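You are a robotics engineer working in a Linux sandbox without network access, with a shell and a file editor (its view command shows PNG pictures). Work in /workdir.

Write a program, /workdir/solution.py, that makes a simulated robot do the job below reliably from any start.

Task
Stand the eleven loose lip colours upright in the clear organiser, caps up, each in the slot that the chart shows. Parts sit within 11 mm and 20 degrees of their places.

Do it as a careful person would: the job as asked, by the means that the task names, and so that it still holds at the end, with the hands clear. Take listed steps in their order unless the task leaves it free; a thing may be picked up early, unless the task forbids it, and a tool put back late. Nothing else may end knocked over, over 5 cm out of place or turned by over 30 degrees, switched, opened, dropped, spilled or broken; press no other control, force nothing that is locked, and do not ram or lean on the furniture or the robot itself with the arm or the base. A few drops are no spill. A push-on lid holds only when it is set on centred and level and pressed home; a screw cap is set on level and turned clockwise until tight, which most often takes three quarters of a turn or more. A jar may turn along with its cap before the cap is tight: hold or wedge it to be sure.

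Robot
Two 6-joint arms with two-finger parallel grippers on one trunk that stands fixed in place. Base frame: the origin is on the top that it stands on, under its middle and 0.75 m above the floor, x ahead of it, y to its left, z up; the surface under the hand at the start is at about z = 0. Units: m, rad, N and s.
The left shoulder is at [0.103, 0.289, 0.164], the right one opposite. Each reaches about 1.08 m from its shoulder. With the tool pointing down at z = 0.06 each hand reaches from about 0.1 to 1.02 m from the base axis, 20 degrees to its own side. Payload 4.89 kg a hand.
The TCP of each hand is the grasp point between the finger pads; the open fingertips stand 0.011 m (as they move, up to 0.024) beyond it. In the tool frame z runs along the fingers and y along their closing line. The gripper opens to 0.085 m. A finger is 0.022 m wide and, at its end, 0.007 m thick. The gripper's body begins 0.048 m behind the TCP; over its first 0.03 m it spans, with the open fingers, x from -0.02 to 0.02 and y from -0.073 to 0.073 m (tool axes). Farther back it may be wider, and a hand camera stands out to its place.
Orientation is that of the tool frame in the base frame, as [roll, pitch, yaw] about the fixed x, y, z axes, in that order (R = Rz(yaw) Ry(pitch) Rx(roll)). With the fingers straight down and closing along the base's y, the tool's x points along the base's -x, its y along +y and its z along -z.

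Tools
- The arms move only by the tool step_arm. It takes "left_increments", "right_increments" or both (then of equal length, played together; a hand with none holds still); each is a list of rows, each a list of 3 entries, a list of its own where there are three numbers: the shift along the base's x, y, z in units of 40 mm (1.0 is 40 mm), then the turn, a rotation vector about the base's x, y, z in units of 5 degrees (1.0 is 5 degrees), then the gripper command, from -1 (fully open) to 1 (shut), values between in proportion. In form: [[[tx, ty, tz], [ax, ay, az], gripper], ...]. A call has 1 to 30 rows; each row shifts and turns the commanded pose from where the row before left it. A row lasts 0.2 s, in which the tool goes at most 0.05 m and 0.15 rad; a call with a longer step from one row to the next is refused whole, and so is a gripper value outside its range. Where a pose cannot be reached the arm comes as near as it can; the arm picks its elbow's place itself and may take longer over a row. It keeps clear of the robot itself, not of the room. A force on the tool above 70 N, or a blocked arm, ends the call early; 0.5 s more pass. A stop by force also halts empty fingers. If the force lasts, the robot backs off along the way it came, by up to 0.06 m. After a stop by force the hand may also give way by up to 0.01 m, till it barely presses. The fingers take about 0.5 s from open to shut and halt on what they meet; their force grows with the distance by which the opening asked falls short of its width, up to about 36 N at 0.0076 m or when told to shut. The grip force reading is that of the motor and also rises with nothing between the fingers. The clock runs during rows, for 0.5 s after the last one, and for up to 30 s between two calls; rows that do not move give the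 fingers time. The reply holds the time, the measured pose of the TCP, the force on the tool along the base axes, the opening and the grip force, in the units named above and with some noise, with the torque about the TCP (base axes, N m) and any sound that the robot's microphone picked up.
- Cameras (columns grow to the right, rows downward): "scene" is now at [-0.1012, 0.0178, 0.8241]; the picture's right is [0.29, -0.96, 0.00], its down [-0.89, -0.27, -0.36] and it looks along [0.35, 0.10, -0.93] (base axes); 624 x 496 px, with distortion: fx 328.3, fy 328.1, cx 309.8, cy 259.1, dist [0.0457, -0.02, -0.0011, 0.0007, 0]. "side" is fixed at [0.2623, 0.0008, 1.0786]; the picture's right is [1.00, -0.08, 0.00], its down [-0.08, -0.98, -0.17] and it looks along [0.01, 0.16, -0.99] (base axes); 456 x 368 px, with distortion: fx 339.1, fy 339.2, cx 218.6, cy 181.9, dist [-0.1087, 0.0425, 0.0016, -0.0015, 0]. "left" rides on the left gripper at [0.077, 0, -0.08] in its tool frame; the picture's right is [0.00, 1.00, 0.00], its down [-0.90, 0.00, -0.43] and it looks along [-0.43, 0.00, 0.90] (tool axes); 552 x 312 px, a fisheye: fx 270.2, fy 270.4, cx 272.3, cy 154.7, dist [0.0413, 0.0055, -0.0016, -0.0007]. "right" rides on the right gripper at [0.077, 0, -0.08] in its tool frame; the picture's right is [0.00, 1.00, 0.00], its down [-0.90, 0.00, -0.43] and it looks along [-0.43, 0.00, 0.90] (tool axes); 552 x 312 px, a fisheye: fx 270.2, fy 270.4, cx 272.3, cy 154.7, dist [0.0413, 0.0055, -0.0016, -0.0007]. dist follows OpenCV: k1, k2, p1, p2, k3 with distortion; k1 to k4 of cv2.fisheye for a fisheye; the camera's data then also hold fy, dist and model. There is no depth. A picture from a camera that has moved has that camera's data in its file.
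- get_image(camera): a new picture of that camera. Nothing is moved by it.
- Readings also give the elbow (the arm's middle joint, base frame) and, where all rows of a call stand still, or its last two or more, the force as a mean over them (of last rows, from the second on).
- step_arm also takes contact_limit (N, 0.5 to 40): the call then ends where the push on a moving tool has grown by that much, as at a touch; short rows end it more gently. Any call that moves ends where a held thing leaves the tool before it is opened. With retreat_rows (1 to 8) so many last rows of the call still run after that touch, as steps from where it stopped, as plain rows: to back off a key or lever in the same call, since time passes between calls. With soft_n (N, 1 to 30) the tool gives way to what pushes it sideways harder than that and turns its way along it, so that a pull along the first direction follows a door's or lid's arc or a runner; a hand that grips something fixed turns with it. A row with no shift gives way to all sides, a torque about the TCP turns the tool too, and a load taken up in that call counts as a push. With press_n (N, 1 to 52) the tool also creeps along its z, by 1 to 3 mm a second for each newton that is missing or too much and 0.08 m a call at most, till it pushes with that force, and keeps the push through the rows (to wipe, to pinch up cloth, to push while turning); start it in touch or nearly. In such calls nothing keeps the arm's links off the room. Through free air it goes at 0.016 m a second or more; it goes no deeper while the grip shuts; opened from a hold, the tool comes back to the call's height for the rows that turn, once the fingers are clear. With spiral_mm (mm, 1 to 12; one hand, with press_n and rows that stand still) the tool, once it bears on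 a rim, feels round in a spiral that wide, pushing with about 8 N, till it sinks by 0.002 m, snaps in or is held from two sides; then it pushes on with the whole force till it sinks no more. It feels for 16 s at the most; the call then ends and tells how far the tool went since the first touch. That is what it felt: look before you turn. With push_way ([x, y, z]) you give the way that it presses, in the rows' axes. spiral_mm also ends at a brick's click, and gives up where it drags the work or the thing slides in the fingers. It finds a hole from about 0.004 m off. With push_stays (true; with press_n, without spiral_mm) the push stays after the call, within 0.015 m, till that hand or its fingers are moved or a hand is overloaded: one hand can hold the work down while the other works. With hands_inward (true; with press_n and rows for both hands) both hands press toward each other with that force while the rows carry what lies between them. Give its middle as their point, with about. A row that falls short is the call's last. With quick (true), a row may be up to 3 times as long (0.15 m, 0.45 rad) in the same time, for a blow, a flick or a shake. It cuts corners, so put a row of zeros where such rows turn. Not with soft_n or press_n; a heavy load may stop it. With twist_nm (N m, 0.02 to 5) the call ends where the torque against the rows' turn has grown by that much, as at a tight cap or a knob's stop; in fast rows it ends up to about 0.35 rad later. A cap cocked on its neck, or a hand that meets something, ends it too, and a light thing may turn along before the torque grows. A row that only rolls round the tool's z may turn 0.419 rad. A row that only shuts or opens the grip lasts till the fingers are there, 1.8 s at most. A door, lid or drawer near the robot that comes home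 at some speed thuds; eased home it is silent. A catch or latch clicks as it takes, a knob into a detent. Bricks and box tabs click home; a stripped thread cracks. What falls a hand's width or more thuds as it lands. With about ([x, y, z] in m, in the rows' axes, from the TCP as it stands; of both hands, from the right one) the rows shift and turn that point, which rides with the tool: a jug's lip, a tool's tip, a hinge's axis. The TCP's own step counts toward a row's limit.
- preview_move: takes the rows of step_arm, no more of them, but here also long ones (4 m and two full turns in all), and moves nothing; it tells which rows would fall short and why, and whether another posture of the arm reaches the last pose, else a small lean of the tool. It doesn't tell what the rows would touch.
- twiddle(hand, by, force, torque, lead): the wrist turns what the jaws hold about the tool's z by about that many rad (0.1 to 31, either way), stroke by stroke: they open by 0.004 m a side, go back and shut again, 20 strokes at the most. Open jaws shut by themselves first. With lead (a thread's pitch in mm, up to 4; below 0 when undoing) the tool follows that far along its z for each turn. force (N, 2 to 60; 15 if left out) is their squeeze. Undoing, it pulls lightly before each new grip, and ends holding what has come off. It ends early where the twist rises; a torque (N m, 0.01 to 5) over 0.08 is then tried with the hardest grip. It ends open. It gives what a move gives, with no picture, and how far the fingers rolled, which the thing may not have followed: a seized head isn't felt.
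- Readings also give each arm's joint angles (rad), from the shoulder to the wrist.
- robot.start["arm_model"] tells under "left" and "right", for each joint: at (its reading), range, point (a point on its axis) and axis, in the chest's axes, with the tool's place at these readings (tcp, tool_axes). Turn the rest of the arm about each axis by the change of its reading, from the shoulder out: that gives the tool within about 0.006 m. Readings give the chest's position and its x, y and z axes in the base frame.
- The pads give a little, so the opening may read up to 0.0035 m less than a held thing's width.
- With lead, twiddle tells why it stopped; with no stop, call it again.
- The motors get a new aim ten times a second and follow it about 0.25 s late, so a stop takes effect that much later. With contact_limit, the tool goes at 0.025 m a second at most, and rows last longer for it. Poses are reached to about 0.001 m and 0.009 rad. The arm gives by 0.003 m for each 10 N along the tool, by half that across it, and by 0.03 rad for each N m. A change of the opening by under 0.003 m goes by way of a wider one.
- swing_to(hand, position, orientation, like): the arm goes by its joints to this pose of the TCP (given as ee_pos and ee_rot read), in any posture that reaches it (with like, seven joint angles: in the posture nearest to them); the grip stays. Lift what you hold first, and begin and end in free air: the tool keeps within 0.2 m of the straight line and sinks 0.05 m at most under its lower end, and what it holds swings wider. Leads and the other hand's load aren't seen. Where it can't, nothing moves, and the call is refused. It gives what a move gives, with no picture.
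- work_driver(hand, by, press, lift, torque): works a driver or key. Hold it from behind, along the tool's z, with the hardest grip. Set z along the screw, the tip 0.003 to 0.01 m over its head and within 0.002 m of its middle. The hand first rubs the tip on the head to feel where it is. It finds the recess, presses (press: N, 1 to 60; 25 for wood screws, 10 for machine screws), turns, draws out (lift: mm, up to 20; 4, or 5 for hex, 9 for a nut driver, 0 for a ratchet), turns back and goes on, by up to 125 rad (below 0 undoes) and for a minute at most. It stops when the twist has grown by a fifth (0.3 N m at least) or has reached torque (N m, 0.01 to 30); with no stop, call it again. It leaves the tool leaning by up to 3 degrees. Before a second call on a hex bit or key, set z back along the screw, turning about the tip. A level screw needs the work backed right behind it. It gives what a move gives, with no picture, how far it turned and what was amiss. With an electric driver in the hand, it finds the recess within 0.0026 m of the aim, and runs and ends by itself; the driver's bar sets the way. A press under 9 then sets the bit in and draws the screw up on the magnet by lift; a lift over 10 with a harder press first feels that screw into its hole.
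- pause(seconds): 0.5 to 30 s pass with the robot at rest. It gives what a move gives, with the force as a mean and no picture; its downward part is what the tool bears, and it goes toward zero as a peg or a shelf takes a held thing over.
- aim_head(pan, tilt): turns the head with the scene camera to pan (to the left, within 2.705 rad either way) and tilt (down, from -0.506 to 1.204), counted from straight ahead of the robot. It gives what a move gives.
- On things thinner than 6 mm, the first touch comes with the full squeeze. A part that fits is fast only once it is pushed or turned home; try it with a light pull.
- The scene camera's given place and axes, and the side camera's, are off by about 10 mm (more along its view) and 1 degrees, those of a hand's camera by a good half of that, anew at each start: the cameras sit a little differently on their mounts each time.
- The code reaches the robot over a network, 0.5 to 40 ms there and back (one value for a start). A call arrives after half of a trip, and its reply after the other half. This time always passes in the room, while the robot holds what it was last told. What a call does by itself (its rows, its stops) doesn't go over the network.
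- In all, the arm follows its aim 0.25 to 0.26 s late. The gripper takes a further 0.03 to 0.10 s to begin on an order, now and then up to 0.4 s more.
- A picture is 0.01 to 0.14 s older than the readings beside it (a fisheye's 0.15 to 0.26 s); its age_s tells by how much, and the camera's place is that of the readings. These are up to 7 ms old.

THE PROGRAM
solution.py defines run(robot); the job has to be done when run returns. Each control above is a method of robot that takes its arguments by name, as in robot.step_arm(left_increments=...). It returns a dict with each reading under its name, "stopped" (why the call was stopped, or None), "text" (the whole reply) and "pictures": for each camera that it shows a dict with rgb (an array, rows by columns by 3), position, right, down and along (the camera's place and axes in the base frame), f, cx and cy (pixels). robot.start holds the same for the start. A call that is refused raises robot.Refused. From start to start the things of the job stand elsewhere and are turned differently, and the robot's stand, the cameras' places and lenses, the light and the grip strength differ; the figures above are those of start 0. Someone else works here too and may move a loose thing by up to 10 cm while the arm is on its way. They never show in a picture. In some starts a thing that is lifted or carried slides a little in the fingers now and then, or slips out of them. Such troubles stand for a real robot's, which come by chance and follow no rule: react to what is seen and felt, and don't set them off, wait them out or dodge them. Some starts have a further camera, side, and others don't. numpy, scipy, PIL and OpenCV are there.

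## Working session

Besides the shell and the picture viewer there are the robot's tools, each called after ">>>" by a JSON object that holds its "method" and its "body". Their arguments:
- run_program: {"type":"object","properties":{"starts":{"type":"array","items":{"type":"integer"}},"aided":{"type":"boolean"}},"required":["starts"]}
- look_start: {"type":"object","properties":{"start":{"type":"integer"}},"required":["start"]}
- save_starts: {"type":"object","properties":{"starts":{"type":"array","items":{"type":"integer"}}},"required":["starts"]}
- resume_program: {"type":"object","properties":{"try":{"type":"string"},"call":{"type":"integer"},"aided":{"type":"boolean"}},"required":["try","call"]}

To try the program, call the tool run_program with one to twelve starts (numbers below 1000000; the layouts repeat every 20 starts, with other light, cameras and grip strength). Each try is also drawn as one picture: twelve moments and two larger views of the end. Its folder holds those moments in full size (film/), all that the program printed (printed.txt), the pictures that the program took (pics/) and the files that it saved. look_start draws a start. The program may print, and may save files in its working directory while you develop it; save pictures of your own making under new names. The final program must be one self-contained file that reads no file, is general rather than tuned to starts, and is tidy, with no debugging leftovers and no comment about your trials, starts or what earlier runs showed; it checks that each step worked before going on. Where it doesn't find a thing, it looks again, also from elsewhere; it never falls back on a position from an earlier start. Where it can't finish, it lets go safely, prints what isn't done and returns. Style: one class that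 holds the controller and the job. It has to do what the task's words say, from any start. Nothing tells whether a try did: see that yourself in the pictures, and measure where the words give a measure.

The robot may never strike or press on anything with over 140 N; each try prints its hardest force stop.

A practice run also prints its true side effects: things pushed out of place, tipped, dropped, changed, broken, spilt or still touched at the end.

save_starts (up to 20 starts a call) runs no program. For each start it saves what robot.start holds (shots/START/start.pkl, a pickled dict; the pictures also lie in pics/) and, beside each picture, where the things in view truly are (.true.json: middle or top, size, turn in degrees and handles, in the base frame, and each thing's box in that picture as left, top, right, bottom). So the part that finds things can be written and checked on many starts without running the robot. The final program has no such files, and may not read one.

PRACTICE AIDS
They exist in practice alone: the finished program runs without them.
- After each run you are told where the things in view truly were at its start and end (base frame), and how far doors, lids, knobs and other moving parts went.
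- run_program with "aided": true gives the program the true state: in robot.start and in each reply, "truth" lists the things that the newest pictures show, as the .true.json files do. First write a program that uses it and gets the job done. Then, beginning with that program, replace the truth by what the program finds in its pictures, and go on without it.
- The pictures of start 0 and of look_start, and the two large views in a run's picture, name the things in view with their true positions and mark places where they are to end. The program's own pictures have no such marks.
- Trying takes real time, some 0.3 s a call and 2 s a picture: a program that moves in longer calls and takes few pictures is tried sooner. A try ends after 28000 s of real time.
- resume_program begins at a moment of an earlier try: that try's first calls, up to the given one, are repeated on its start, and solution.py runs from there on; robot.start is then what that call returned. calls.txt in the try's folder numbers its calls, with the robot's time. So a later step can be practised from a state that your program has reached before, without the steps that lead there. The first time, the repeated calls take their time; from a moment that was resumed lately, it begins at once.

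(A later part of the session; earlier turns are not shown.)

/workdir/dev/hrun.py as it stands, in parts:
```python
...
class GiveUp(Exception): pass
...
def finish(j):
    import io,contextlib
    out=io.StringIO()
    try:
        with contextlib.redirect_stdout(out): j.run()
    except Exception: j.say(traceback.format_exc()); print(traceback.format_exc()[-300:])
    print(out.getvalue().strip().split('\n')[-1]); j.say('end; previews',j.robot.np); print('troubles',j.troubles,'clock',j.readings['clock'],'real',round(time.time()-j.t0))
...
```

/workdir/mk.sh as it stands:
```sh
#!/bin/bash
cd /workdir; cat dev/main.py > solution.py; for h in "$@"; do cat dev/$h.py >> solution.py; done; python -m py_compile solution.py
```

>>> {"method": "run_program", "body": {"starts": [112,113,114,115,116,117,118,119,120,121,122,123]}}

```text
start 112: the program ran to its end; ended at 702 s after 481 calls; force stops 0; side effects: none; picture: runs/028_start112/film.png
truly, at the start (base frame, m): slim nude lip gloss middle [0.269, -0.112, 0.007], turned -90.0 degrees; coral lip gloss middle [0.24, -0.209, 0.007], turned -94.0 degrees; spare mauve lip gloss middle [0.254, 0.072, 0.008], turned -92.0 degrees; rose lip gloss middle [0.242, 0.154, 0.007], turned -99.0 degrees; grey lip gloss middle [0.285, 0.024, 0.008], turned -100.0 degrees; lilac lip gloss middle [0.238, -0.252, 0.008], turned -78.0 degrees; black lipstick middle [0.281, -0.024, 0.014], turned -29.0 degrees; blush pink lip gloss middle [0.245, -0.148, 0.009], turned -90.0 degrees; yellow lip gloss middle [0.222, 0.224, 0.011], turned -76.0 degrees; spare cherry lip gloss middle [0.255, -0.071, 0.008], turned -85.0 degrees; red and white lipstick middle [0.315, 0.201, 0.015], turned 179.0 degrees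; brick-red lip gloss wand middle [0.428, -0.18, 0.095], turned -90.0 degrees; pink rosette lip gloss wand middle [0.427, -0.124, 0.102], turned -90.0 degrees; grey-blue click pen button middle [0.598, 0.327, 0.168], slid to -0.0 (shut 0.0, open 0.005); white and lime pen button middle [0.614, 0.313, 0.166], slid to -0.0 (shut 0.0, open 0.005); dark teal lip gloss wand middle [0.427, -0.097, 0.103], turned -90.0 degrees
truly, at the end (base frame, m): slim nude lip gloss middle [0.375, -0.049, 0.05], turned 74.0 degrees; coral lip gloss middle [0.375, -0.077, 0.042], turned 56.0 degrees; spare mauve lip gloss middle [0.375, -0.103, 0.045], turned 55.0 degrees; rose lip gloss middle [0.375, -0.128, 0.043], turned 75.0 degrees; grey lip gloss middle [0.376, -0.155, 0.03], turned 127.0 degrees; lilac lip gloss middle [0.377, -0.18, 0.044], turned 130.0 degrees; black lipstick middle [0.348, -0.052, 0.017], turned -33.0 degrees; blush pink lip gloss middle [0.347, -0.075, 0.033], turned 134.0 degrees; yellow lip gloss middle [0.348, -0.103, 0.032], turned 133.0 degrees; spare cherry lip gloss middle [0.35, -0.156, 0.04], turned 71.0 degrees; red and white lipstick middle [0.349, -0.181, 0.018], turned 129.0 degrees; slim nude lip gloss wand middle [0.375, -0.049, 0.079], turned 74.0 degrees; beige square lip gloss wand middle [0.426, -0.051, 0.103], turned -90.0 degrees; plum lip gloss wand middle [0.427, -0.073, 0.103], turned -90.0 degrees; square dusty pink lip gloss wand middle [0.4, -0.051, 0.079], turned -90.0 degrees; dark teal lip gloss wand middle [0.427, -0.098, 0.103], turned -90.0 degrees
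truly, parts that move: grey-blue click pen button slides from 0 (shut) to 5 (open) mm: -0 at the start, -0 to -0 on the way, -0 at the end; white and lime pen button slides from 0 (shut) to 5 (open) mm: -0 at the start, -0 to -0 on the way, -0 at the end
All eleven stand in their slots.

start 113: the program ran to its end; ended at 721 s after 493 calls; force stops 0; side effects: none; picture: runs/028_start113/film.png
truly, at the start (base frame, m): slim nude lip gloss middle [0.245, -0.166, 0.007], turned -90.0 degrees; coral lip gloss middle [0.248, -0.249, 0.007], turned -93.0 degrees; spare mauve lip gloss middle [0.231, 0.041, 0.008], turned -80.0 degrees; rose lip gloss middle [0.252, 0.103, 0.007], turned -100.0 degrees; grey lip gloss middle [0.245, -0.024, 0.008], turned -104.0 degrees; lilac lip gloss middle [0.231, -0.31, 0.008], turned -93.0 degrees; black lipstick middle [0.311, -0.05, 0.014], turned -167.0 degrees; blush pink lip gloss middle [0.23, -0.207, 0.009], turned -98.0 degrees; yellow lip gloss middle [0.237, 0.161, 0.011], turned -91.0 degrees; spare cherry lip gloss middle [0.239, -0.114, 0.008], turned -111.0 degrees; red and white lipstick middle [0.399, 0.129, 0.015], turned -137.0 degrees; grey-blue click pen button middle [0.598, 0.276, 0.168], slid to -0.0 (shut 0.0, open 0.005); white and lime pen button middle [0.614, 0.263, 0.166], slid to -0.0 (shut 0.0, open 0.005); gold pen cap middle [0.618, 0.246, 0.148], turned -59.0 degrees; mint pen cap middle [0.566, 0.271, 0.13], turned -59.0 degrees; green-capped pen cap middle [0.552, 0.242, 0.123], turned -59.0 degrees
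truly, at the end (base frame, m): slim nude lip gloss middle [0.374, -0.099, 0.05], turned 74.0 degrees; coral lip gloss middle [0.375, -0.126, 0.042], turned 61.0 degrees; spare mauve lip gloss middle [0.375, -0.152, 0.045], turned 83.0 degrees; rose lip gloss middle [0.375, -0.178, 0.043], turned 131.0 degrees; grey lip gloss middle [0.375, -0.203, 0.03], turned 123.0 degrees; lilac lip gloss middle [0.376, -0.229, 0.044], turned 132.0 degrees; black lipstick middle [0.348, -0.099, 0.017], turned -172.0 degrees; blush pink lip gloss middle [0.347, -0.126, 0.033], turned 140.0 degrees; yellow lip gloss middle [0.348, -0.153, 0.032], turned 135.0 degrees; spare cherry lip gloss middle [0.351, -0.206, 0.04], turned 68.0 degrees; red and white lipstick middle [0.351, -0.231, 0.018], turned -157.0 degrees; slim nude lip gloss wand middle [0.374, -0.099, 0.079], turned 74.0 degrees; beige square lip gloss wand middle [0.427, -0.1, 0.103], turned -90.0 degrees; plum lip gloss wand middle [0.427, -0.122, 0.103], turned -90.0 degrees; square dusty pink lip gloss wand middle [0.401, -0.101, 0.079], turned -90.0 degrees; dark teal lip gloss wand middle [0.427, -0.147, 0.103], turned -90.0 degrees
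truly, parts that move: grey-blue click pen button slides from 0 (shut) to 5 (open) mm: -0 at the start, -0 to -0 on the way, -0 at the end; white and lime pen button slides from 0 (shut) to 5 (open) mm: -0 at the start, -0 to -0 on the way, -0 at the end
Trouble: the pale pink gloss is not where it was
All eleven stand in their slots.

start 114: the program ran to its end; ended at 1014 s after 687 calls; force stops 0; side effects: none; picture: runs/028_start114/film.png
truly, at the start (base frame, m): slim nude lip gloss middle [0.19, -0.171, 0.007], turned -93.0 degrees; coral lip gloss middle [0.22, -0.251, 0.007], turned -89.0 degrees; spare mauve lip gloss middle [0.182, 0.037, 0.008], turned -84.0 degrees; rose lip gloss middle [0.181, 0.11, 0.007], turned -88.0 degrees; grey lip gloss middle [0.219, -0.008, 0.008], turned -82.0 degrees; lilac lip gloss middle [0.173, -0.322, 0.008], turned -107.0 degrees; black lipstick middle [0.258, -0.053, 0.014], turned 77.0 degrees; blush pink lip gloss middle [0.178, -0.209, 0.009], turned -95.0 degrees; yellow lip gloss middle [0.171, 0.182, 0.011], turned -84.0 degrees; spare cherry lip gloss middle [0.218, -0.116, 0.008], turned -88.0 degrees; red and white lipstick middle [0.27, 0.097, 0.015], turned -16.0 degrees; brick-red lip gloss wand middle [0.378, -0.23, 0.095], turned -90.0 degrees; pink rosette lip gloss wand middle [0.377, -0.174, 0.102], turned -90.0 degrees; dove-topped lip gloss wand middle [0.378, -0.204, 0.093], turned -90.0 degrees; dark teal lip gloss wand middle [0.377, -0.147, 0.103], turned -90.0 degrees; plum lip gloss wand middle [0.377, -0.122, 0.103], turned -90.0 degrees
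truly, at the end (base frame, m): slim nude lip gloss middle [0.325, -0.1, 0.05], turned 75.0 degrees; coral lip gloss middle [0.324, -0.127, 0.042], turned 64.0 degrees; spare mauve lip gloss middle [0.326, -0.153, 0.045], turned 57.0 degrees; rose lip gloss middle [0.326, -0.178, 0.043], turned 91.0 degrees; grey lip gloss middle [0.326, -0.204, 0.03], turned 126.0 degrees; lilac lip gloss middle [0.327, -0.229, 0.044], turned 130.0 degrees; black lipstick middle [0.299, -0.101, 0.017], turned 27.0 degrees; blush pink lip gloss middle [0.299, -0.126, 0.033], turned 25.0 degrees; yellow lip gloss middle [0.3, -0.151, 0.032], turned 85.0 degrees; spare cherry lip gloss middle [0.3, -0.206, 0.04], turned 91.0 degrees; red and white lipstick middle [0.301, -0.231, 0.018], turned 64.0 degrees; slim nude lip gloss wand middle [0.325, -0.1, 0.079], turned 75.0 degrees; beige square lip gloss wand middle [0.377, -0.1, 0.103], turned -90.0 degrees; plum lip gloss wand middle [0.377, -0.122, 0.103], turned -90.0 degrees; square dusty pink lip gloss wand middle [0.351, -0.101, 0.079], turned -90.0 degrees; dark teal lip gloss wand middle [0.377, -0.147, 0.103], turned -90.0 degrees
truly, parts that move: white and lime pen button slides from 0 (shut) to 5 (open) mm: -0 at the start, -0 to -0 on the way, -0 at the end; grey-blue click pen button slides from 0 (shut) to 5 (open) mm: -0 at the start, -0 to -0 on the way, -0 at the end
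Trouble: the fingers did not get hold of the red and white lipstick
Trouble: the fingers did not get hold of the red and white lipstick
Trouble: the red and white lipstick is not where it was
All eleven stand in their slots.

start 115: the program ran to its end; ended at 704 s after 479 calls; force stops 0; side effects: none; picture: runs/028_start115/film.png
truly, at the start (base frame, m): slim nude lip gloss middle [0.243, -0.124, 0.007], turned -98.0 degrees; coral lip gloss middle [0.269, -0.211, 0.007], turned -97.0 degrees; spare mauve lip gloss middle [0.244, 0.081, 0.008], turned -89.0 degrees; rose lip gloss middle [0.229, 0.173, 0.007], turned -91.0 degrees; grey lip gloss middle [0.235, 0.037, 0.008], turned -82.0 degrees; lilac lip gloss middle [0.228, -0.258, 0.008], turned -81.0 degrees; black lipstick middle [0.31, -0.001, 0.014], turned 56.0 degrees; blush pink lip gloss middle [0.249, -0.165, 0.009], turned -82.0 degrees; yellow lip gloss middle [0.232, 0.225, 0.011], turned -92.0 degrees; spare cherry lip gloss middle [0.231, -0.073, 0.008], turned -84.0 degrees; red and white lipstick middle [0.318, 0.095, 0.015], turned 154.0 degrees; grey-blue click pen button middle [0.598, 0.327, 0.168], slid to -0.0 (shut 0.0, open 0.005); green-capped pen cap middle [0.552, 0.292, 0.123], turned -59.0 degrees; mint pen cap middle [0.566, 0.321, 0.13], turned -59.0 degrees; white and lime pen button middle [0.614, 0.313, 0.166], slid to -0.0 (shut 0.0, open 0.005); grey-capped pen cap middle [0.556, 0.276, 0.119], turned -59.0 degrees
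truly, at the end (base frame, m): slim nude lip gloss middle [0.373, -0.049, 0.05], turned 74.0 degrees; coral lip gloss middle [0.374, -0.075, 0.042], turned 56.0 degrees; spare mauve lip gloss middle [0.374, -0.101, 0.045], turned 53.0 degrees; rose lip gloss middle [0.375, -0.125, 0.043], turned 90.0 degrees; grey lip gloss middle [0.375, -0.155, 0.03], turned 124.0 degrees; lilac lip gloss middle [0.377, -0.179, 0.044], turned 122.0 degrees; black lipstick middle [0.349, -0.049, 0.017], turned 51.0 degrees; blush pink lip gloss middle [0.349, -0.076, 0.033], turned 134.0 degrees; yellow lip gloss middle [0.348, -0.101, 0.032], turned 134.0 degrees; spare cherry lip gloss middle [0.35, -0.154, 0.04], turned 69.0 degrees; red and white lipstick middle [0.35, -0.18, 0.018], turned 134.0 degrees; slim nude lip gloss wand middle [0.373, -0.049, 0.079], turned 74.0 degrees; beige square lip gloss wand middle [0.426, -0.05, 0.103], turned -90.0 degrees; plum lip gloss wand middle [0.427, -0.072, 0.103], turned -90.0 degrees; square dusty pink lip gloss wand middle [0.401, -0.05, 0.079], turned -90.0 degrees; dark teal lip gloss wand middle [0.427, -0.097, 0.103], turned -90.0 degrees
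truly, parts that move: grey-blue click pen button slides from 0 (shut) to 5 (open) mm: -0 at the start, -0 to -0 on the way, -0 at the end; white and lime pen button slides from 0 (shut) to 5 (open) mm: -0 at the start, -0 to -0 on the way, -0 at the end
All eleven stand in their slots.

start 116: the program ran to its end; ended at 693 s after 481 calls; force stops 0; side effects: none; picture: runs/028_start116/film.png
truly, at the start (base frame, m): slim nude lip gloss middle [0.258, -0.124, 0.007], turned -96.0 degrees; coral lip gloss middle [0.28, -0.221, 0.007], turned -95.0 degrees; spare mauve lip gloss middle [0.243, 0.082, 0.008], turned -77.0 degrees; rose lip gloss middle [0.245, 0.172, 0.007], turned -90.0 degrees; grey lip gloss middle [0.236, 0.021, 0.008], turned -84.0 degrees; lilac lip gloss middle [0.271, -0.26, 0.008], turned -86.0 degrees; black lipstick middle [0.285, -0.027, 0.014], turned 107.0 degrees; blush pink lip gloss middle [0.276, -0.18, 0.009], turned -99.0 degrees; yellow lip gloss middle [0.242, 0.21, 0.011], turned -91.0 degrees; spare cherry lip gloss middle [0.271, -0.067, 0.008], turned -95.0 degrees; red and white lipstick middle [0.363, 0.251, 0.015], turned 66.0 degrees; grey-blue click pen button middle [0.598, 0.326, 0.168], slid to -0.0 (shut 0.0, open 0.005); white and lime pen button middle [0.614, 0.313, 0.166], slid to -0.0 (shut 0.0, open 0.005); gold pen cap middle [0.618, 0.296, 0.148], turned -59.0 degrees; mint pen cap middle [0.566, 0.321, 0.13], turned -59.0 degrees; black gel pen cap middle [0.615, 0.28, 0.138], turned -59.0 degrees
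truly, at the end (base frame, m): slim nude lip gloss middle [0.374, -0.05, 0.05], turned 73.0 degrees; coral lip gloss middle [0.374, -0.077, 0.042], turned 54.0 degrees; spare mauve lip gloss middle [0.375, -0.102, 0.045], turned 55.0 degrees; rose lip gloss middle [0.375, -0.127, 0.043], turned 89.0 degrees; grey lip gloss middle [0.376, -0.155, 0.03], turned 124.0 degrees; lilac lip gloss middle [0.375, -0.178, 0.044], turned 130.0 degrees; black lipstick middle [0.348, -0.05, 0.017], turned 102.0 degrees; blush pink lip gloss middle [0.346, -0.075, 0.033], turned 129.0 degrees; yellow lip gloss middle [0.348, -0.103, 0.032], turned 133.0 degrees; spare cherry lip gloss middle [0.351, -0.156, 0.04], turned 73.0 degrees; red and white lipstick middle [0.35, -0.181, 0.018], turned 16.0 degrees; slim nude lip gloss wand middle [0.374, -0.05, 0.079], turned 73.0 degrees; beige square lip gloss wand middle [0.426, -0.05, 0.103], turned -90.0 degrees; plum lip gloss wand middle [0.427, -0.072, 0.103], turned -90.0 degrees; square dusty pink lip gloss wand middle [0.4, -0.051, 0.079], turned -90.0 degrees; dark teal lip gloss wand middle [0.427, -0.097, 0.103], turned -90.0 degrees
truly, parts that move: grey-blue click pen button slides from 0 (shut) to 5 (open) mm: -0 at the start, -0 to -0 on the way, -0 at the end; white and lime pen button slides from 0 (shut) to 5 (open) mm: -0 at the start, -0 to -0 on the way, -0 at the end
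All eleven stand in their slots.

start 117: the program ran to its end; ended at 738 s after 505 calls; force stops 0; side effects: none; picture: runs/028_start117/film.png
truly, at the start (base frame, m): slim nude lip gloss middle [0.187, -0.105, 0.007], turned -92.0 degrees; coral lip gloss middle [0.214, -0.203, 0.007], turned -88.0 degrees; spare mauve lip gloss middle [0.183, 0.079, 0.008], turned -103.0 degrees; rose lip gloss middle [0.195, 0.172, 0.007], turned -90.0 degrees; grey lip gloss middle [0.234, 0.028, 0.008], turned -89.0 degrees; lilac lip gloss middle [0.211, -0.261, 0.008], turned -85.0 degrees; black lipstick middle [0.249, -0.029, 0.014], turned 34.0 degrees; blush pink lip gloss middle [0.191, -0.163, 0.009], turned -82.0 degrees; yellow lip gloss middle [0.184, 0.21, 0.011], turned -85.0 degrees; spare cherry lip gloss middle [0.194, -0.069, 0.008], turned -93.0 degrees; red and white lipstick middle [0.222, 0.131, 0.015], turned -39.0 degrees; grey-blue click pen button middle [0.548, 0.327, 0.168], slid to -0.0 (shut 0.0, open 0.005); white and lime pen button middle [0.564, 0.313, 0.166], slid to -0.0 (shut 0.0, open 0.005); gold pen cap middle [0.568, 0.296, 0.148], turned -59.0 degrees; black gel pen cap middle [0.565, 0.28, 0.138], turned -59.0 degrees; lilac highlighter pen cap middle [0.52, 0.265, 0.123], turned -58.0 degrees
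truly, at the end (base frame, m): slim nude lip gloss middle [0.324, -0.049, 0.05], turned 74.0 degrees; coral lip gloss middle [0.323, -0.076, 0.042], turned 55.0 degrees; spare mauve lip gloss middle [0.324, -0.102, 0.045], turned 56.0 degrees; rose lip gloss middle [0.325, -0.127, 0.043], turned 22.0 degrees; grey lip gloss middle [0.326, -0.154, 0.03], turned 125.0 degrees; lilac lip gloss middle [0.326, -0.179, 0.044], turned 129.0 degrees; black lipstick middle [0.298, -0.05, 0.017], turned 44.0 degrees; blush pink lip gloss middle [0.297, -0.074, 0.033], turned 134.0 degrees; yellow lip gloss middle [0.298, -0.101, 0.032], turned 134.0 degrees; spare cherry lip gloss middle [0.299, -0.155, 0.04], turned 70.0 degrees; red and white lipstick middle [0.298, -0.18, 0.018], turned -74.0 degrees; slim nude lip gloss wand middle [0.324, -0.049, 0.079], turned 74.0 degrees; beige square lip gloss wand middle [0.376, -0.05, 0.103], turned -90.0 degrees; plum lip gloss wand middle [0.376, -0.072, 0.103], turned -90.0 degrees; square dusty pink lip gloss wand middle [0.35, -0.05, 0.079], turned -90.0 degrees; dark teal lip gloss wand middle [0.377, -0.097, 0.103], turned -90.0 degrees
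truly, parts that move: grey-blue click pen button slides from 0 (shut) to 5 (open) mm: -0 at the start, -0 to -0 on the way, -0 at the end; white and lime pen button slides from 0 (shut) to 5 (open) mm: -0 at the start, -0 to -0 on the way, -0 at the end
Trouble: the rose gloss left the fingers
All eleven stand in their slots.

start 118: the program ran to its end; ended at 837 s after 569 calls; force stops 0; side effects: none; picture: runs/028_start118/film.png
truly, at the start (base frame, m): slim nude lip gloss middle [0.24, -0.118, 0.007], turned -88.0 degrees; coral lip gloss middle [0.233, -0.21, 0.007], turned -89.0 degrees; spare mauve lip gloss middle [0.237, 0.084, 0.008], turned -99.0 degrees; rose lip gloss middle [0.226, 0.171, 0.007], turned -104.0 degrees; grey lip gloss middle [0.304, 0.038, 0.008], turned -77.0 degrees; lilac lip gloss middle [0.261, -0.247, 0.008], turned -88.0 degrees; black lipstick middle [0.295, -0.024, 0.014], turned -29.0 degrees; blush pink lip gloss middle [0.241, -0.159, 0.009], turned -99.0 degrees; yellow lip gloss middle [0.23, 0.22, 0.011], turned -89.0 degrees; spare cherry lip gloss middle [0.274, -0.074, 0.008], turned -92.0 degrees; red and white lipstick middle [0.406, 0.231, 0.015], turned -122.0 degrees; grey-blue click pen button middle [0.598, 0.327, 0.168], slid to -0.0 (shut 0.0, open 0.005); green-capped pen cap middle [0.552, 0.292, 0.123], turned -59.0 degrees; mint pen cap middle [0.566, 0.321, 0.13], turned -59.0 degrees; grey-capped pen cap middle [0.556, 0.276, 0.119], turned -59.0 degrees; white and lime pen button middle [0.614, 0.313, 0.166], slid to -0.0 (shut 0.0, open 0.005)
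truly, at the end (base frame, m): slim nude lip gloss middle [0.374, -0.05, 0.05], turned 74.0 degrees; coral lip gloss middle [0.375, -0.076, 0.042], turned 54.0 degrees; spare mauve lip gloss middle [0.376, -0.102, 0.045], turned 55.0 degrees; rose lip gloss middle [0.375, -0.127, 0.043], turned 79.0 degrees; grey lip gloss middle [0.376, -0.154, 0.03], turned 123.0 degrees; lilac lip gloss middle [0.376, -0.18, 0.044], turned 130.0 degrees; black lipstick middle [0.348, -0.049, 0.017], turned -34.0 degrees; blush pink lip gloss middle [0.348, -0.076, 0.033], turned 115.0 degrees; yellow lip gloss middle [0.35, -0.103, 0.032], turned 136.0 degrees; spare cherry lip gloss middle [0.35, -0.154, 0.04], turned 70.0 degrees; red and white lipstick middle [0.35, -0.181, 0.018], turned -173.0 degrees; slim nude lip gloss wand middle [0.374, -0.05, 0.079], turned 74.0 degrees; beige square lip gloss wand middle [0.427, -0.05, 0.103], turned -90.0 degrees; plum lip gloss wand middle [0.427, -0.072, 0.103], turned -90.0 degrees; square dusty pink lip gloss wand middle [0.401, -0.051, 0.079], turned -90.0 degrees; dark teal lip gloss wand middle [0.427, -0.097, 0.103], turned -90.0 degrees
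truly, parts that move: grey-blue click pen button slides from 0 (shut) to 5 (open) mm: -0 at the start, -0 to -0 on the way, -0 at the end; white and lime pen button slides from 0 (shut) to 5 (open) mm: -0 at the start, -0 to -0 on the way, -0 at the end
Trouble: the rose gloss left the fingers
Trouble: the pale pink gloss left the fingers
Trouble: the nude gloss left the fingers
All eleven stand in their slots.

start 119: the program ran to its end; ended at 691 s after 477 calls; force stops 0; side effects: none; picture: runs/028_start119/film.png
truly, at the start (base frame, m): slim nude lip gloss middle [0.25, -0.162, 0.007], turned -96.0 degrees; coral lip gloss middle [0.276, -0.269, 0.007], turned -93.0 degrees; spare mauve lip gloss middle [0.254, 0.026, 0.008], turned -91.0 degrees; rose lip gloss middle [0.226, 0.107, 0.007], turned -78.0 degrees; grey lip gloss middle [0.271, -0.024, 0.008], turned -90.0 degrees; lilac lip gloss middle [0.269, -0.308, 0.008], turned -81.0 degrees; black lipstick middle [0.242, -0.06, 0.014], turned -70.0 degrees; blush pink lip gloss middle [0.228, -0.212, 0.009], turned -87.0 degrees; yellow lip gloss middle [0.237, 0.161, 0.011], turned -100.0 degrees; spare cherry lip gloss middle [0.265, -0.118, 0.008], turned -87.0 degrees; red and white lipstick middle [0.317, 0.186, 0.015], turned 30.0 degrees; lilac highlighter pen cap middle [0.57, 0.215, 0.123], turned -58.0 degrees; brick-red lip gloss wand middle [0.428, -0.23, 0.095], turned -90.0 degrees; grey-capped pen cap middle [0.557, 0.226, 0.119], turned -59.0 degrees; green-capped pen cap middle [0.552, 0.242, 0.123], turned -59.0 degrees; pink rosette lip gloss wand middle [0.427, -0.174, 0.102], turned -90.0 degrees
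truly, at the end (base frame, m): slim nude lip gloss middle [0.373, -0.099, 0.05], turned 77.0 degrees; coral lip gloss middle [0.374, -0.125, 0.042], turned 55.0 degrees; spare mauve lip gloss middle [0.373, -0.152, 0.045], turned 57.0 degrees; rose lip gloss middle [0.375, -0.179, 0.043], turned 92.0 degrees; grey lip gloss middle [0.376, -0.204, 0.03], turned 126.0 degrees; lilac lip gloss middle [0.378, -0.229, 0.044], turned 130.0 degrees; black lipstick middle [0.348, -0.1, 0.017], turned -60.0 degrees; blush pink lip gloss middle [0.348, -0.126, 0.033], turned 135.0 degrees; yellow lip gloss middle [0.35, -0.153, 0.032], turned 137.0 degrees; spare cherry lip gloss middle [0.349, -0.204, 0.04], turned 72.0 degrees; red and white lipstick middle [0.35, -0.23, 0.018], turned -20.0 degrees; slim nude lip gloss wand middle [0.373, -0.099, 0.079], turned 77.0 degrees; beige square lip gloss wand middle [0.427, -0.1, 0.103], turned -90.0 degrees; plum lip gloss wand middle [0.427, -0.122, 0.103], turned -90.0 degrees; square dusty pink lip gloss wand middle [0.401, -0.101, 0.079], turned -90.0 degrees; dark teal lip gloss wand middle [0.427, -0.147, 0.103], turned -90.0 degrees
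All eleven stand in their slots.

start 120: the program ran to its end; ended at 732 s after 484 calls; force stops 0; side effects: none; picture: runs/028_start120/film.png
truly, at the start (base frame, m): slim nude lip gloss middle [0.263, -0.059, 0.007], turned -83.0 degrees; coral lip gloss middle [0.273, -0.154, 0.007], turned -78.0 degrees; spare mauve lip gloss middle [0.226, 0.137, 0.008], turned -103.0 degrees; rose lip gloss middle [0.243, 0.231, 0.007], turned -79.0 degrees; grey lip gloss middle [0.273, 0.089, 0.008], turned -81.0 degrees; lilac lip gloss middle [0.226, -0.218, 0.008], turned -109.0 degrees; black lipstick middle [0.215, 0.032, 0.014], turned 130.0 degrees; blush pink lip gloss middle [0.244, -0.101, 0.009], turned -89.0 degrees; yellow lip gloss middle [0.23, 0.285, 0.011], turned -98.0 degrees; spare cherry lip gloss middle [0.258, -0.014, 0.008], turned -83.0 degrees; red and white lipstick middle [0.336, 0.19, 0.015], turned -33.0 degrees; plum lip gloss wand middle [0.427, -0.022, 0.103], turned -90.0 degrees; dark teal lip gloss wand middle [0.427, -0.047, 0.103], turned -90.0 degrees; beige square lip gloss wand middle [0.427, 0.0, 0.103], turned -90.0 degrees; pink rosette lip gloss wand middle [0.427, -0.074, 0.102], turned -90.0 degrees; square mauve-pink lip gloss wand middle [0.401, -0.027, 0.078], turned -90.0 degrees
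truly, at the end (base frame, m): slim nude lip gloss middle [0.373, 0.0, 0.05], turned 76.0 degrees; coral lip gloss middle [0.374, -0.027, 0.042], turned 56.0 degrees; spare mauve lip gloss middle [0.375, -0.053, 0.045], turned 56.0 degrees; rose lip gloss middle [0.374, -0.078, 0.043], turned 108.0 degrees; grey lip gloss middle [0.375, -0.105, 0.03], turned 126.0 degrees; lilac lip gloss middle [0.377, -0.131, 0.044], turned 130.0 degrees; black lipstick middle [0.348, 0.0, 0.017], turned 126.0 degrees; blush pink lip gloss middle [0.346, -0.026, 0.033], turned 137.0 degrees; yellow lip gloss middle [0.349, -0.053, 0.032], turned 137.0 degrees; spare cherry lip gloss middle [0.349, -0.104, 0.04], turned 68.0 degrees; red and white lipstick middle [0.348, -0.131, 0.018], turned -83.0 degrees; slim nude lip gloss wand middle [0.373, 0.0, 0.079], turned 76.0 degrees; beige square lip gloss wand middle [0.426, -0.001, 0.103], turned -90.0 degrees; plum lip gloss wand middle [0.426, -0.023, 0.103], turned -90.0 degrees; square dusty pink lip gloss wand middle [0.4, -0.001, 0.079], turned -90.0 degrees; dark teal lip gloss wand middle [0.427, -0.048, 0.103], turned -90.0 degrees
truly, parts that move: white and lime pen button slides from 0 (shut) to 5 (open) mm: -0 at the start, -0 to -0 on the way, -0 at the end; lamp head turns from -15 (shut) to 50 (open) degrees: -0.1 at the start, -0.1 to -0.1 on the way, -0.1 at the end
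All eleven stand in their slots.

start 121: the program ran to its end; ended at 710 s after 481 calls; force stops 0; side effects: none; picture: runs/028_start121/film.png
truly, at the start (base frame, m): slim nude lip gloss middle [0.222, -0.071, 0.007], turned -90.0 degrees; coral lip gloss middle [0.205, -0.154, 0.007], turned -89.0 degrees; spare mauve lip gloss middle [0.219, 0.124, 0.008], turned -85.0 degrees; rose lip gloss middle [0.186, 0.223, 0.007], turned -106.0 degrees; grey lip gloss middle [0.265, 0.084, 0.008], turned -92.0 degrees; lilac lip gloss middle [0.225, -0.202, 0.008], turned -95.0 degrees; black lipstick middle [0.169, 0.028, 0.014], turned 179.0 degrees; blush pink lip gloss middle [0.232, -0.114, 0.009], turned -92.0 degrees; yellow lip gloss middle [0.173, 0.282, 0.011], turned -82.0 degrees; spare cherry lip gloss middle [0.192, -0.027, 0.008], turned -94.0 degrees; red and white lipstick middle [0.296, 0.16, 0.015], turned -29.0 degrees; grey-blue click pen button middle [0.548, 0.376, 0.168], slid to -0.0 (shut 0.0, open 0.005); white and lime pen button middle [0.564, 0.363, 0.166], slid to -0.0 (shut 0.0, open 0.005); mint pen cap middle [0.516, 0.371, 0.13], turned -59.0 degrees; gold pen cap middle [0.568, 0.346, 0.148], turned -59.0 degrees; short black pen cap middle [0.531, 0.375, 0.123], turned -58.0 degrees
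truly, at the end (base frame, m): slim nude lip gloss middle [0.324, 0.0, 0.05], turned 74.0 degrees; coral lip gloss middle [0.324, -0.025, 0.042], turned 53.0 degrees; spare mauve lip gloss middle [0.324, -0.052, 0.045], turned 56.0 degrees; rose lip gloss middle [0.324, -0.079, 0.043], turned 82.0 degrees; grey lip gloss middle [0.325, -0.105, 0.03], turned 125.0 degrees; lilac lip gloss middle [0.326, -0.129, 0.044], turned 130.0 degrees; black lipstick middle [0.298, 0.0, 0.017], turned -171.0 degrees; blush pink lip gloss middle [0.298, -0.027, 0.033], turned 135.0 degrees; yellow lip gloss middle [0.298, -0.052, 0.032], turned 134.0 degrees; spare cherry lip gloss middle [0.298, -0.106, 0.04], turned 71.0 degrees; red and white lipstick middle [0.3, -0.13, 0.018], turned -74.0 degrees; slim nude lip gloss wand middle [0.324, 0.0, 0.079], turned 74.0 degrees; beige square lip gloss wand middle [0.377, 0.0, 0.103], turned -90.0 degrees; plum lip gloss wand middle [0.377, -0.022, 0.103], turned -90.0 degrees; square dusty pink lip gloss wand middle [0.351, -0.001, 0.079], turned -90.0 degrees; dark teal lip gloss wand middle [0.377, -0.047, 0.103], turned -90.0 degrees
truly, parts that move: grey-blue click pen button slides from 0 (shut) to 5 (open) mm: -0 at the start, -0 to -0 on the way, -0 at the end; white and lime pen button slides from 0 (shut) to 5 (open) mm: -0 at the start, -0 to -0 on the way, -0 at the end
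All eleven stand in their slots.

start 122: the program ran to its end; ended at 700 s after 484 calls; force stops 0; side effects: none; picture: runs/028_start122/film.png
truly, at the start (base frame, m): slim nude lip gloss middle [0.262, -0.115, 0.007], turned -87.0 degrees; coral lip gloss middle [0.255, -0.215, 0.007], turned -90.0 degrees; spare mauve lip gloss middle [0.24, 0.082, 0.008], turned -96.0 degrees; rose lip gloss middle [0.228, 0.172, 0.007], turned -92.0 degrees; grey lip gloss middle [0.284, 0.026, 0.008], turned -102.0 degrees; lilac lip gloss middle [0.251, -0.26, 0.008], turned -97.0 degrees; black lipstick middle [0.241, -0.024, 0.014], turned 109.0 degrees; blush pink lip gloss middle [0.272, -0.157, 0.009], turned -97.0 degrees; yellow lip gloss middle [0.222, 0.224, 0.011], turned -92.0 degrees; spare cherry lip gloss middle [0.261, -0.079, 0.008], turned -96.0 degrees; red and white lipstick middle [0.318, 0.208, 0.015], turned 109.0 degrees; grey-blue click pen button middle [0.598, 0.326, 0.168], slid to -0.0 (shut 0.0, open 0.005); white and lime pen button middle [0.614, 0.313, 0.166], slid to -0.0 (shut 0.0, open 0.005); gold pen cap middle [0.618, 0.296, 0.148], turned -59.0 degrees; black gel pen cap middle [0.615, 0.28, 0.138], turned -59.0 degrees; mint pen cap middle [0.566, 0.321, 0.13], turned -59.0 degrees
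truly, at the end (base frame, m): slim nude lip gloss middle [0.379, -0.05, 0.05], turned 73.0 degrees; coral lip gloss middle [0.376, -0.074, 0.042], turned 53.0 degrees; spare mauve lip gloss middle [0.378, -0.103, 0.045], turned 54.0 degrees; rose lip gloss middle [0.376, -0.127, 0.043], turned 120.0 degrees; grey lip gloss middle [0.375, -0.154, 0.03], turned 124.0 degrees; lilac lip gloss middle [0.378, -0.18, 0.044], turned 131.0 degrees; black lipstick middle [0.35, -0.05, 0.017], turned 119.0 degrees; blush pink lip gloss middle [0.35, -0.075, 0.033], turned 135.0 degrees; yellow lip gloss middle [0.352, -0.102, 0.032], turned 136.0 degrees; spare cherry lip gloss middle [0.35, -0.155, 0.04], turned 71.0 degrees; red and white lipstick middle [0.35, -0.18, 0.018], turned 59.0 degrees; slim nude lip gloss wand middle [0.379, -0.05, 0.079], turned 73.0 degrees; beige square lip gloss wand middle [0.428, -0.051, 0.103], turned -91.0 degrees; plum lip gloss wand middle [0.428, -0.073, 0.103], turned -91.0 degrees; square dusty pink lip gloss wand middle [0.402, -0.051, 0.079], turned -91.0 degrees; dark teal lip gloss wand middle [0.429, -0.098, 0.103], turned -91.0 degrees
truly, parts that move: grey-blue click pen button slides from 0 (shut) to 5 (open) mm: -0 at the start, -0 to -0 on the way, -0 at the end; white and lime pen button slides from 0 (shut) to 5 (open) mm: -0 at the start, -0 to -0 on the way, -0 at the end
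All eleven stand in their slots.

start 123: the program ran to its end; ended at 720 s after 484 calls; force stops 0; side effects: none; picture: runs/028_start123/film.png
truly, at the start (base frame, m): slim nude lip gloss middle [0.195, -0.116, 0.007], turned -90.0 degrees; coral lip gloss middle [0.214, -0.21, 0.007], turned -92.0 degrees; spare mauve lip gloss middle [0.195, 0.076, 0.008], turned -90.0 degrees; rose lip gloss middle [0.185, 0.172, 0.007], turned -91.0 degrees; grey lip gloss middle [0.228, 0.038, 0.008], turned -93.0 degrees; lilac lip gloss middle [0.186, -0.245, 0.008], turned -88.0 degrees; black lipstick middle [0.127, -0.024, 0.014], turned -34.0 degrees; blush pink lip gloss middle [0.173, -0.162, 0.009], turned -94.0 degrees; yellow lip gloss middle [0.188, 0.238, 0.011], turned -94.0 degrees; spare cherry lip gloss middle [0.228, -0.076, 0.008], turned -108.0 degrees; red and white lipstick middle [0.27, 0.16, 0.015], turned 95.0 degrees; grey-blue click pen button middle [0.548, 0.327, 0.168], slid to -0.0 (shut 0.0, open 0.005); white and lime pen button middle [0.564, 0.313, 0.166], slid to -0.0 (shut 0.0, open 0.005); mint pen cap middle [0.516, 0.321, 0.13], turned -59.0 degrees; green-capped pen cap middle [0.502, 0.292, 0.123], turned -59.0 degrees; grey-capped pen cap middle [0.506, 0.276, 0.119], turned -59.0 degrees
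truly, at the end (base frame, m): slim nude lip gloss middle [0.324, -0.047, 0.05], turned 73.0 degrees; coral lip gloss middle [0.325, -0.076, 0.042], turned 65.0 degrees; spare mauve lip gloss middle [0.326, -0.1, 0.045], turned 87.0 degrees; rose lip gloss middle [0.325, -0.128, 0.043], turned 151.0 degrees; grey lip gloss middle [0.326, -0.153, 0.03], turned 124.0 degrees; lilac lip gloss middle [0.327, -0.181, 0.044], turned 130.0 degrees; black lipstick middle [0.298, -0.049, 0.017], turned -69.0 degrees; blush pink lip gloss middle [0.3, -0.076, 0.033], turned 18.0 degrees; yellow lip gloss middle [0.299, -0.1, 0.032], turned 75.0 degrees; spare cherry lip gloss middle [0.301, -0.154, 0.04], turned 69.0 degrees; red and white lipstick middle [0.3, -0.18, 0.018], turned 59.0 degrees; slim nude lip gloss wand middle [0.324, -0.047, 0.079], turned 73.0 degrees; beige square lip gloss wand middle [0.376, -0.05, 0.103], turned -90.0 degrees; plum lip gloss wand middle [0.377, -0.072, 0.103], turned -90.0 degrees; square dusty pink lip gloss wand middle [0.351, -0.05, 0.079], turned -90.0 degrees; dark teal lip gloss wand middle [0.377, -0.097, 0.103], turned -90.0 degrees
truly, parts that move: grey-blue click pen button slides from 0 (shut) to 5 (open) mm: -0 at the start, -0 to -0 on the way, -0 at the end; white and lime pen button slides from 0 (shut) to 5 (open) mm: -0 at the start, -0 to -0 on the way, -0 at the end
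All eleven stand in their slots.
```

```bash
cd /workdir && head -c 1500 runs/028_start114/calls.txt; echo; sed -n '30,140p' runs/028_start114/calls.txt | cut -c1-150; ls runs/028_start114/pics | head -60 | tr '\n' ' '
```

```text
1 7.4 s step_arm
2 11.2 s step_arm
3 13.0 s step_arm
4 14.7 s step_arm
5 15.7 s pause
6 15.7 s get_image
7 17.5 s step_arm
8 18.5 s pause
9 18.6 s get_image
10 21.1 s step_arm
11 22.1 s pause
12 22.1 s get_image
13 30.1 s preview_move
14 32.5 s step_arm
15 33.6 s pause
16 33.6 s get_image
17 34.3 s preview_move
18 37.2 s step_arm
19 38.2 s pause
20 38.2 s get_image
21 38.3 s preview_move
22 40.9 s step_arm
23 41.9 s pause
24 41.9 s get_image
25 42.0 s preview_move
26 44.6 s step_arm
27 45.6 s pause
28 45.6 s get_image
29 49.0 s preview_move
30 51.5 s step_arm
31 52.6 s pause
32 52.6 s get_image
33 56.0 s preview_move
34 58.5 s step_arm
35 59.5 s pause
36 59.5 s get_image
37 83.9 s preview_move
38 85.2 s step_arm
39 86.2 s pause
40 86.2 s get_image
41 89.5 s preview_move
42 91.3 s step_arm
43 92.3 s pause
44 92.3 s get_image
45 96.2 s preview_move
46 98.5 s step_arm
47 99.5 s pause
48 99.5 s get_image
49 104.8 s preview_move
50 106.5 s step_arm
51 107.5 s pause
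52 107.5 s get_image
53 107.7 s preview_move
54 110.6 s step_arm
55 111.6 s pause
56 111.6 s get_image
57 111.8 s preview_move
58 113.7 s step_arm
59 114.7 s pause
60 114.7 s get_image
61 114.8 s preview_move
62 117.0 s step_arm
63 118.0 s pause
64 118.0 s get_image
65 118.1 s preview_move
66 120.2 s step_arm
67 121.2 s pause
68 121.2 s get_image
69 121.3 s preview_move
70 123.1 s step_arm
71 124.1 s pause
72 124.1 s get_image
73 135.4 s preview_move
74 138.4 s step_arm
75 139.4 s pause
76 139.4 s get_image
77 145.2 s p
30 51.5 s step_arm
31 52.6 s pause
32 52.6 s get_image
33 56.0 s preview_move
34 58.5 s step_arm
35 59.5 s pause
36 59.5 s get_image
37 83.9 s preview_move
38 85.2 s step_arm
39 86.2 s pause
40 86.2 s get_image
41 89.5 s preview_move
42 91.3 s step_arm
43 92.3 s pause
44 92.3 s get_image
45 96.2 s preview_move
46 98.5 s step_arm
47 99.5 s pause
48 99.5 s get_image
49 104.8 s preview_move
50 106.5 s step_arm
51 107.5 s pause
52 107.5 s get_image
53 107.7 s preview_move
54 110.6 s step_arm
55 111.6 s pause
56 111.6 s get_image
57 111.8 s preview_move
58 113.7 s step_arm
59 114.7 s pause
60 114.7 s get_image
61 114.8 s preview_move
62 117.0 s step_arm
63 118.0 s pause
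64 118.0 s get_image
65 118.1 s preview_move
66 120.2 s step_arm
67 121.2 s pause
68 121.2 s get_image
69 121.3 s preview_move
70 123.1 s step_arm
71 124.1 s pause
72 124.1 s get_image
73 135.4 s preview_move
74 138.4 s step_arm
75 139.4 s pause
76 139.4 s get_image
77 145.2 s preview_move
78 147.6 s step_arm
79 148.6 s pause
80 148.6 s get_image
81 153.8 s preview_move
82 156.8 s step_arm
83 157.8 s pause
84 157.8 s get_image
85 164.7 s preview_move
86 166.6 s step_arm
87 167.6 s pause
88 167.6 s get_image
89 174.3 s preview_move
90 176.8 s step_arm
91 177.9 s pause
92 177.9 s get_image
93 186.2 s preview_move
94 188.3 s step_arm
95 189.3 s pause
96 189.3 s get_image
97 189.4 s preview_move
98 192.3 s step_arm
99 193.4 s pause
100 193.4 s get_image
101 193.5 s preview_move
102 195.4 s step_arm
103 196.4 s pause
104 196.4 s get_image
105 196.5 s preview_move
106 198.7 s step_arm
107 199.7 s pause
108 199.7 s get_image
109 199.8 s preview_move
110 201.9 s step_arm
111 203.0 s pause
112 203.0 s get_image
113 203.1 s preview_move
114 205.0 s step_arm
115 206.0 s pause
116 206.0 s get_image
117 216.3 s preview_move
118 219.2 s step_arm
119 220.2 s pause
120 220.3 s get_image
121 220.4 s preview_move
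122 223.3 s step_arm
123 224.3 s pause
124 224.3 s get_image
125 224.4 s preview_move
126 226.4 s step_arm
127 227.4 s pause
128 227.4 s get_image
129 227.5 s preview_move
130 229.7 s step_arm
131 230.7 s pause
132 230.7 s get_image
133 230.8 s preview_move
134 232.9 s step_arm
135 233.9 s pause
136 234.0 s get_image
137 234.1 s preview_move
138 236.0 s step_arm
139 237.0 s pause
140 237.0 s get_image
000_left.json 000_left.png 000_right.json 000_right.png 000_scene.json 000_scene.png 000_side.json 000_side.png 008_left.json 008_left.png 012_left.json 012_left.png 015_left.json 015_left.png 020_left.json 020_left.png 025_left.json 025_left.png 029_left.json 029_left.png 034_left.json 034_left.png 039_left.json 039_left.png 044_left.json 044_left.png 049_left.json 049_left.png 054_left.json 054_left.png 059_left.json 059_left.png 064_left.json 064_left.png 069_left.json 069_left.png 073_left.json 073_left.png 078_left.json 078_left.png 082_left.json 082_left.png 087_left.json 087_left.png 092_left.json 092_left.png 097_left.json 097_left.png 102_left.json 102_left.png 107_left.json 107_left.png 112_left.json 112_left.png 117_left.json 117_left.png 121_left.json 121_left.png 126_left.json 126_left.png 
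```

```bash
cd /workdir && cat > tmp/fin.py <<'E'
import sys,glob
from PIL import Image,ImageDraw
run=sys.argv[1]; ds=sorted(glob.glob(f'runs/{run}_start*'))
W,H=400,290
M=Image.new('RGB',(W*4,H*((len(ds)+3)//4)))
for k,d in enumerate(ds):
    f=sorted(glob.glob(d+'/pics/*_left.png'),key=lambda f:int(f.split('/')[-1].split('_')[0]))[-3]
    im=Image.open(f).convert('RGB').rotate(180).crop((126,40,426,258)).resize((W,H),Image.LANCZOS)
    ImageDraw.Draw(im).text((4,4),d.split('start')[1],fill='blue'); M.paste(im,(k%4*W,k//4*H))
M.save(f'tmp/final_{run}.png')
E
python tmp/fin.py 028
```

```text
(no output)
```

View /workdir/tmp/final_028.png

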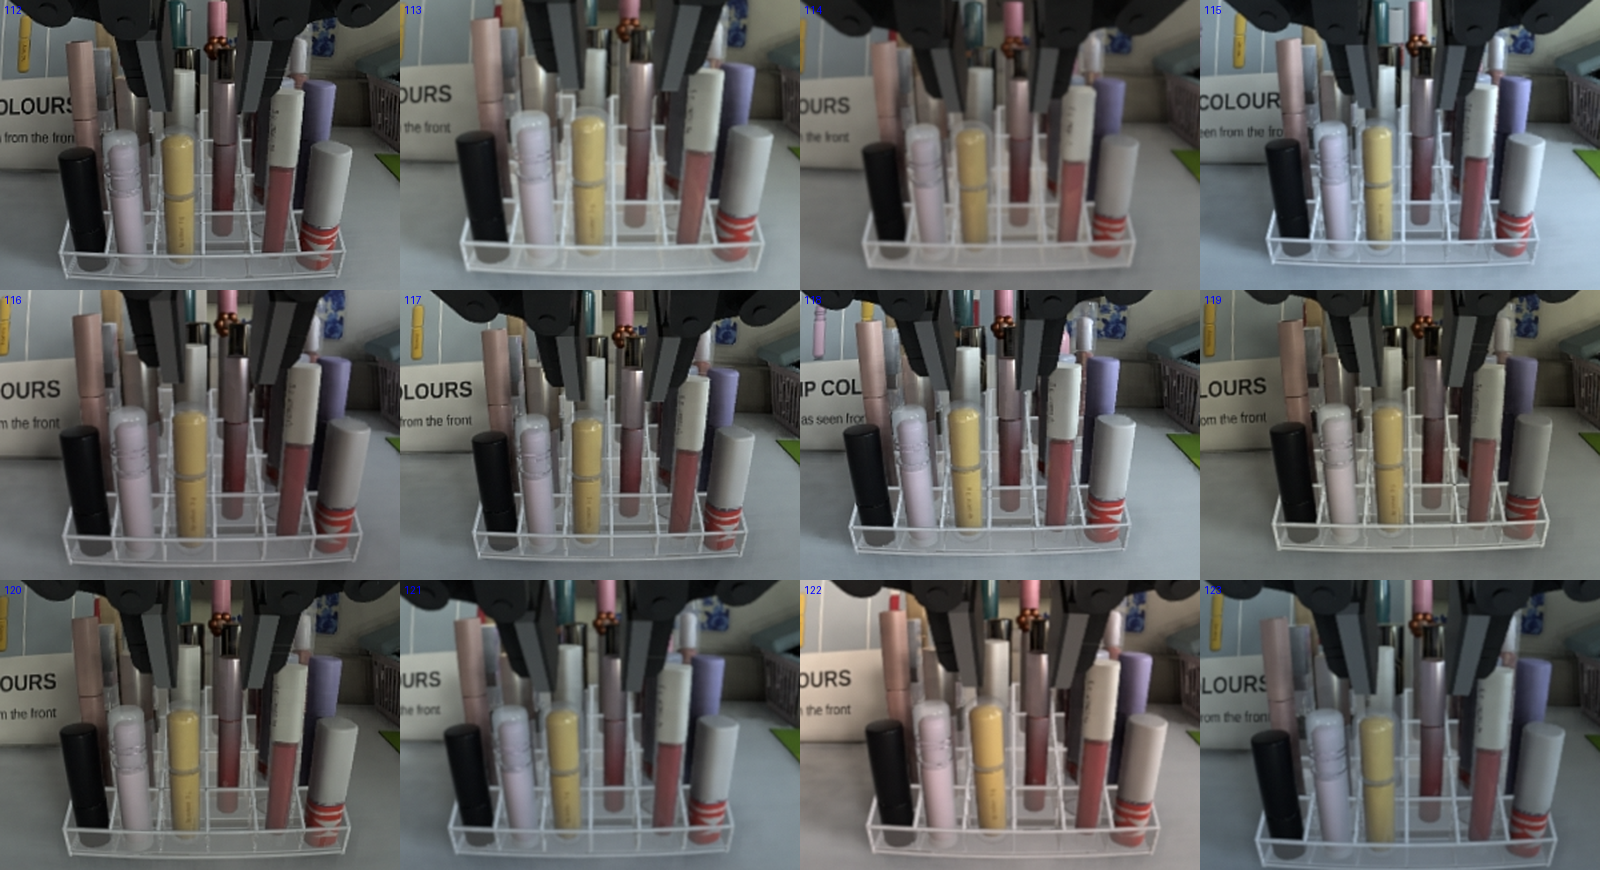

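```bash
cd /workdir && cat > dev/hshort.py <<'E'
class Short(Run):
    def insert(s):
        super().insert(); raise GiveUp()
def run(robot): finish(Short(robot))
E
./mk.sh hbase hrun hshort; python - <<'E'
from PIL import Image
import glob
fs=sorted(glob.glob('/workdir/runs/028_start114/pics/*_left.png'))[1:13]
M=Image.new('RGB',(552*3,312*4))
for k,f in enumerate(fs): M.paste(Image.open(f).convert('RGB'),(k%3*552,k//3*312))
M.save('/workdir/tmp/m114.png')
E
```

```text
(no output)
```

>>> {"method": "run_program", "body": {"starts": [114], "aided": true}}

```text
start 114: the program ran to its end; ended at 373 s after 244 calls; force stops 0; side effects: none; picture: runs/029_start114/film.png
truly, at the start (base frame, m): slim nude lip gloss middle [0.19, -0.171, 0.007], turned -93.0 degrees; coral lip gloss middle [0.22, -0.251, 0.007], turned -89.0 degrees; spare mauve lip gloss middle [0.182, 0.037, 0.008], turned -84.0 degrees; rose lip gloss middle [0.181, 0.11, 0.007], turned -88.0 degrees; grey lip gloss middle [0.219, -0.008, 0.008], turned -82.0 degrees; lilac lip gloss middle [0.173, -0.322, 0.008], turned -107.0 degrees; black lipstick middle [0.258, -0.053, 0.014], turned 77.0 degrees; blush pink lip gloss middle [0.178, -0.209, 0.009], turned -95.0 degrees; yellow lip gloss middle [0.171, 0.182, 0.011], turned -84.0 degrees; spare cherry lip gloss middle [0.218, -0.116, 0.008], turned -88.0 degrees; red and white lipstick middle [0.27, 0.097, 0.015], turned -16.0 degrees; brick-red lip gloss wand middle [0.378, -0.23, 0.095], turned -90.0 degrees; pink rosette lip gloss wand middle [0.377, -0.174, 0.102], turned -90.0 degrees; dove-topped lip gloss wand middle [0.378, -0.204, 0.093], turned -90.0 degrees; dark teal lip gloss wand middle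 [0.377, -0.147, 0.103], turned -90.0 degrees; plum lip gloss wand middle [0.377, -0.122, 0.103], turned -90.0 degrees
truly, at the end (base frame, m): slim nude lip gloss middle [0.19, -0.171, 0.007], turned -93.0 degrees; coral lip gloss middle [0.22, -0.251, 0.007], turned -89.0 degrees; spare mauve lip gloss middle [0.182, 0.037, 0.008], turned -84.0 degrees; rose lip gloss middle [0.325, -0.178, 0.043], turned 90.0 degrees; grey lip gloss middle [0.219, -0.008, 0.008], turned -82.0 degrees; lilac lip gloss middle [0.173, -0.322, 0.008], turned -107.0 degrees; black lipstick middle [0.258, -0.053, 0.014], turned 77.0 degrees; blush pink lip gloss middle [0.178, -0.209, 0.009], turned -95.0 degrees; yellow lip gloss middle [0.171, 0.182, 0.011], turned -84.0 degrees; spare cherry lip gloss middle [0.218, -0.116, 0.008], turned -88.0 degrees; red and white lipstick middle [0.286, 0.094, 0.01], turned 81.0 degrees; rose lip gloss wand middle [0.325, -0.178, 0.066], turned 90.0 degrees; black-capped terracotta lip gloss wand middle [0.352, -0.181, 0.078], turned -90.0 degrees; black-capped rosewood lip gloss wand middle [0.351, -0.155, 0.078], turned -90.0 degrees; pink pearl lip gloss wand middle [0.352, -0.205, 0.077], turned -90.0 degrees; square mauve-pink lip gloss wand middle [0.351, -0.127, 0.078], turned -90.0 degrees
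truly, parts that move: white and lime pen button slides from 0 (shut) to 5 (open) mm: -0 at the start, -0 to -0 on the way, -0 at the end; grey-blue click pen button slides from 0 (shut) to 5 (open) mm: -0 at the start, -0 to -0 on the way, -0 at the end
23, in put_away
    super().put_away(tube)
    ~~~~~~~~~~~~~~~~^^^^^^
  File "solution.py", line 1465, in put_away
    return self.insert()
           ~~~~~~~~~~~^^
  File "solution.py", line 1642, in insert
    super().insert(); raise GiveUp()
                      ^^^^^^^^^^^^^^
<run_path>.GiveUp

Trouble: the red and white lipstick is not where it was
troubles 4 clock 372.8 real 555
```

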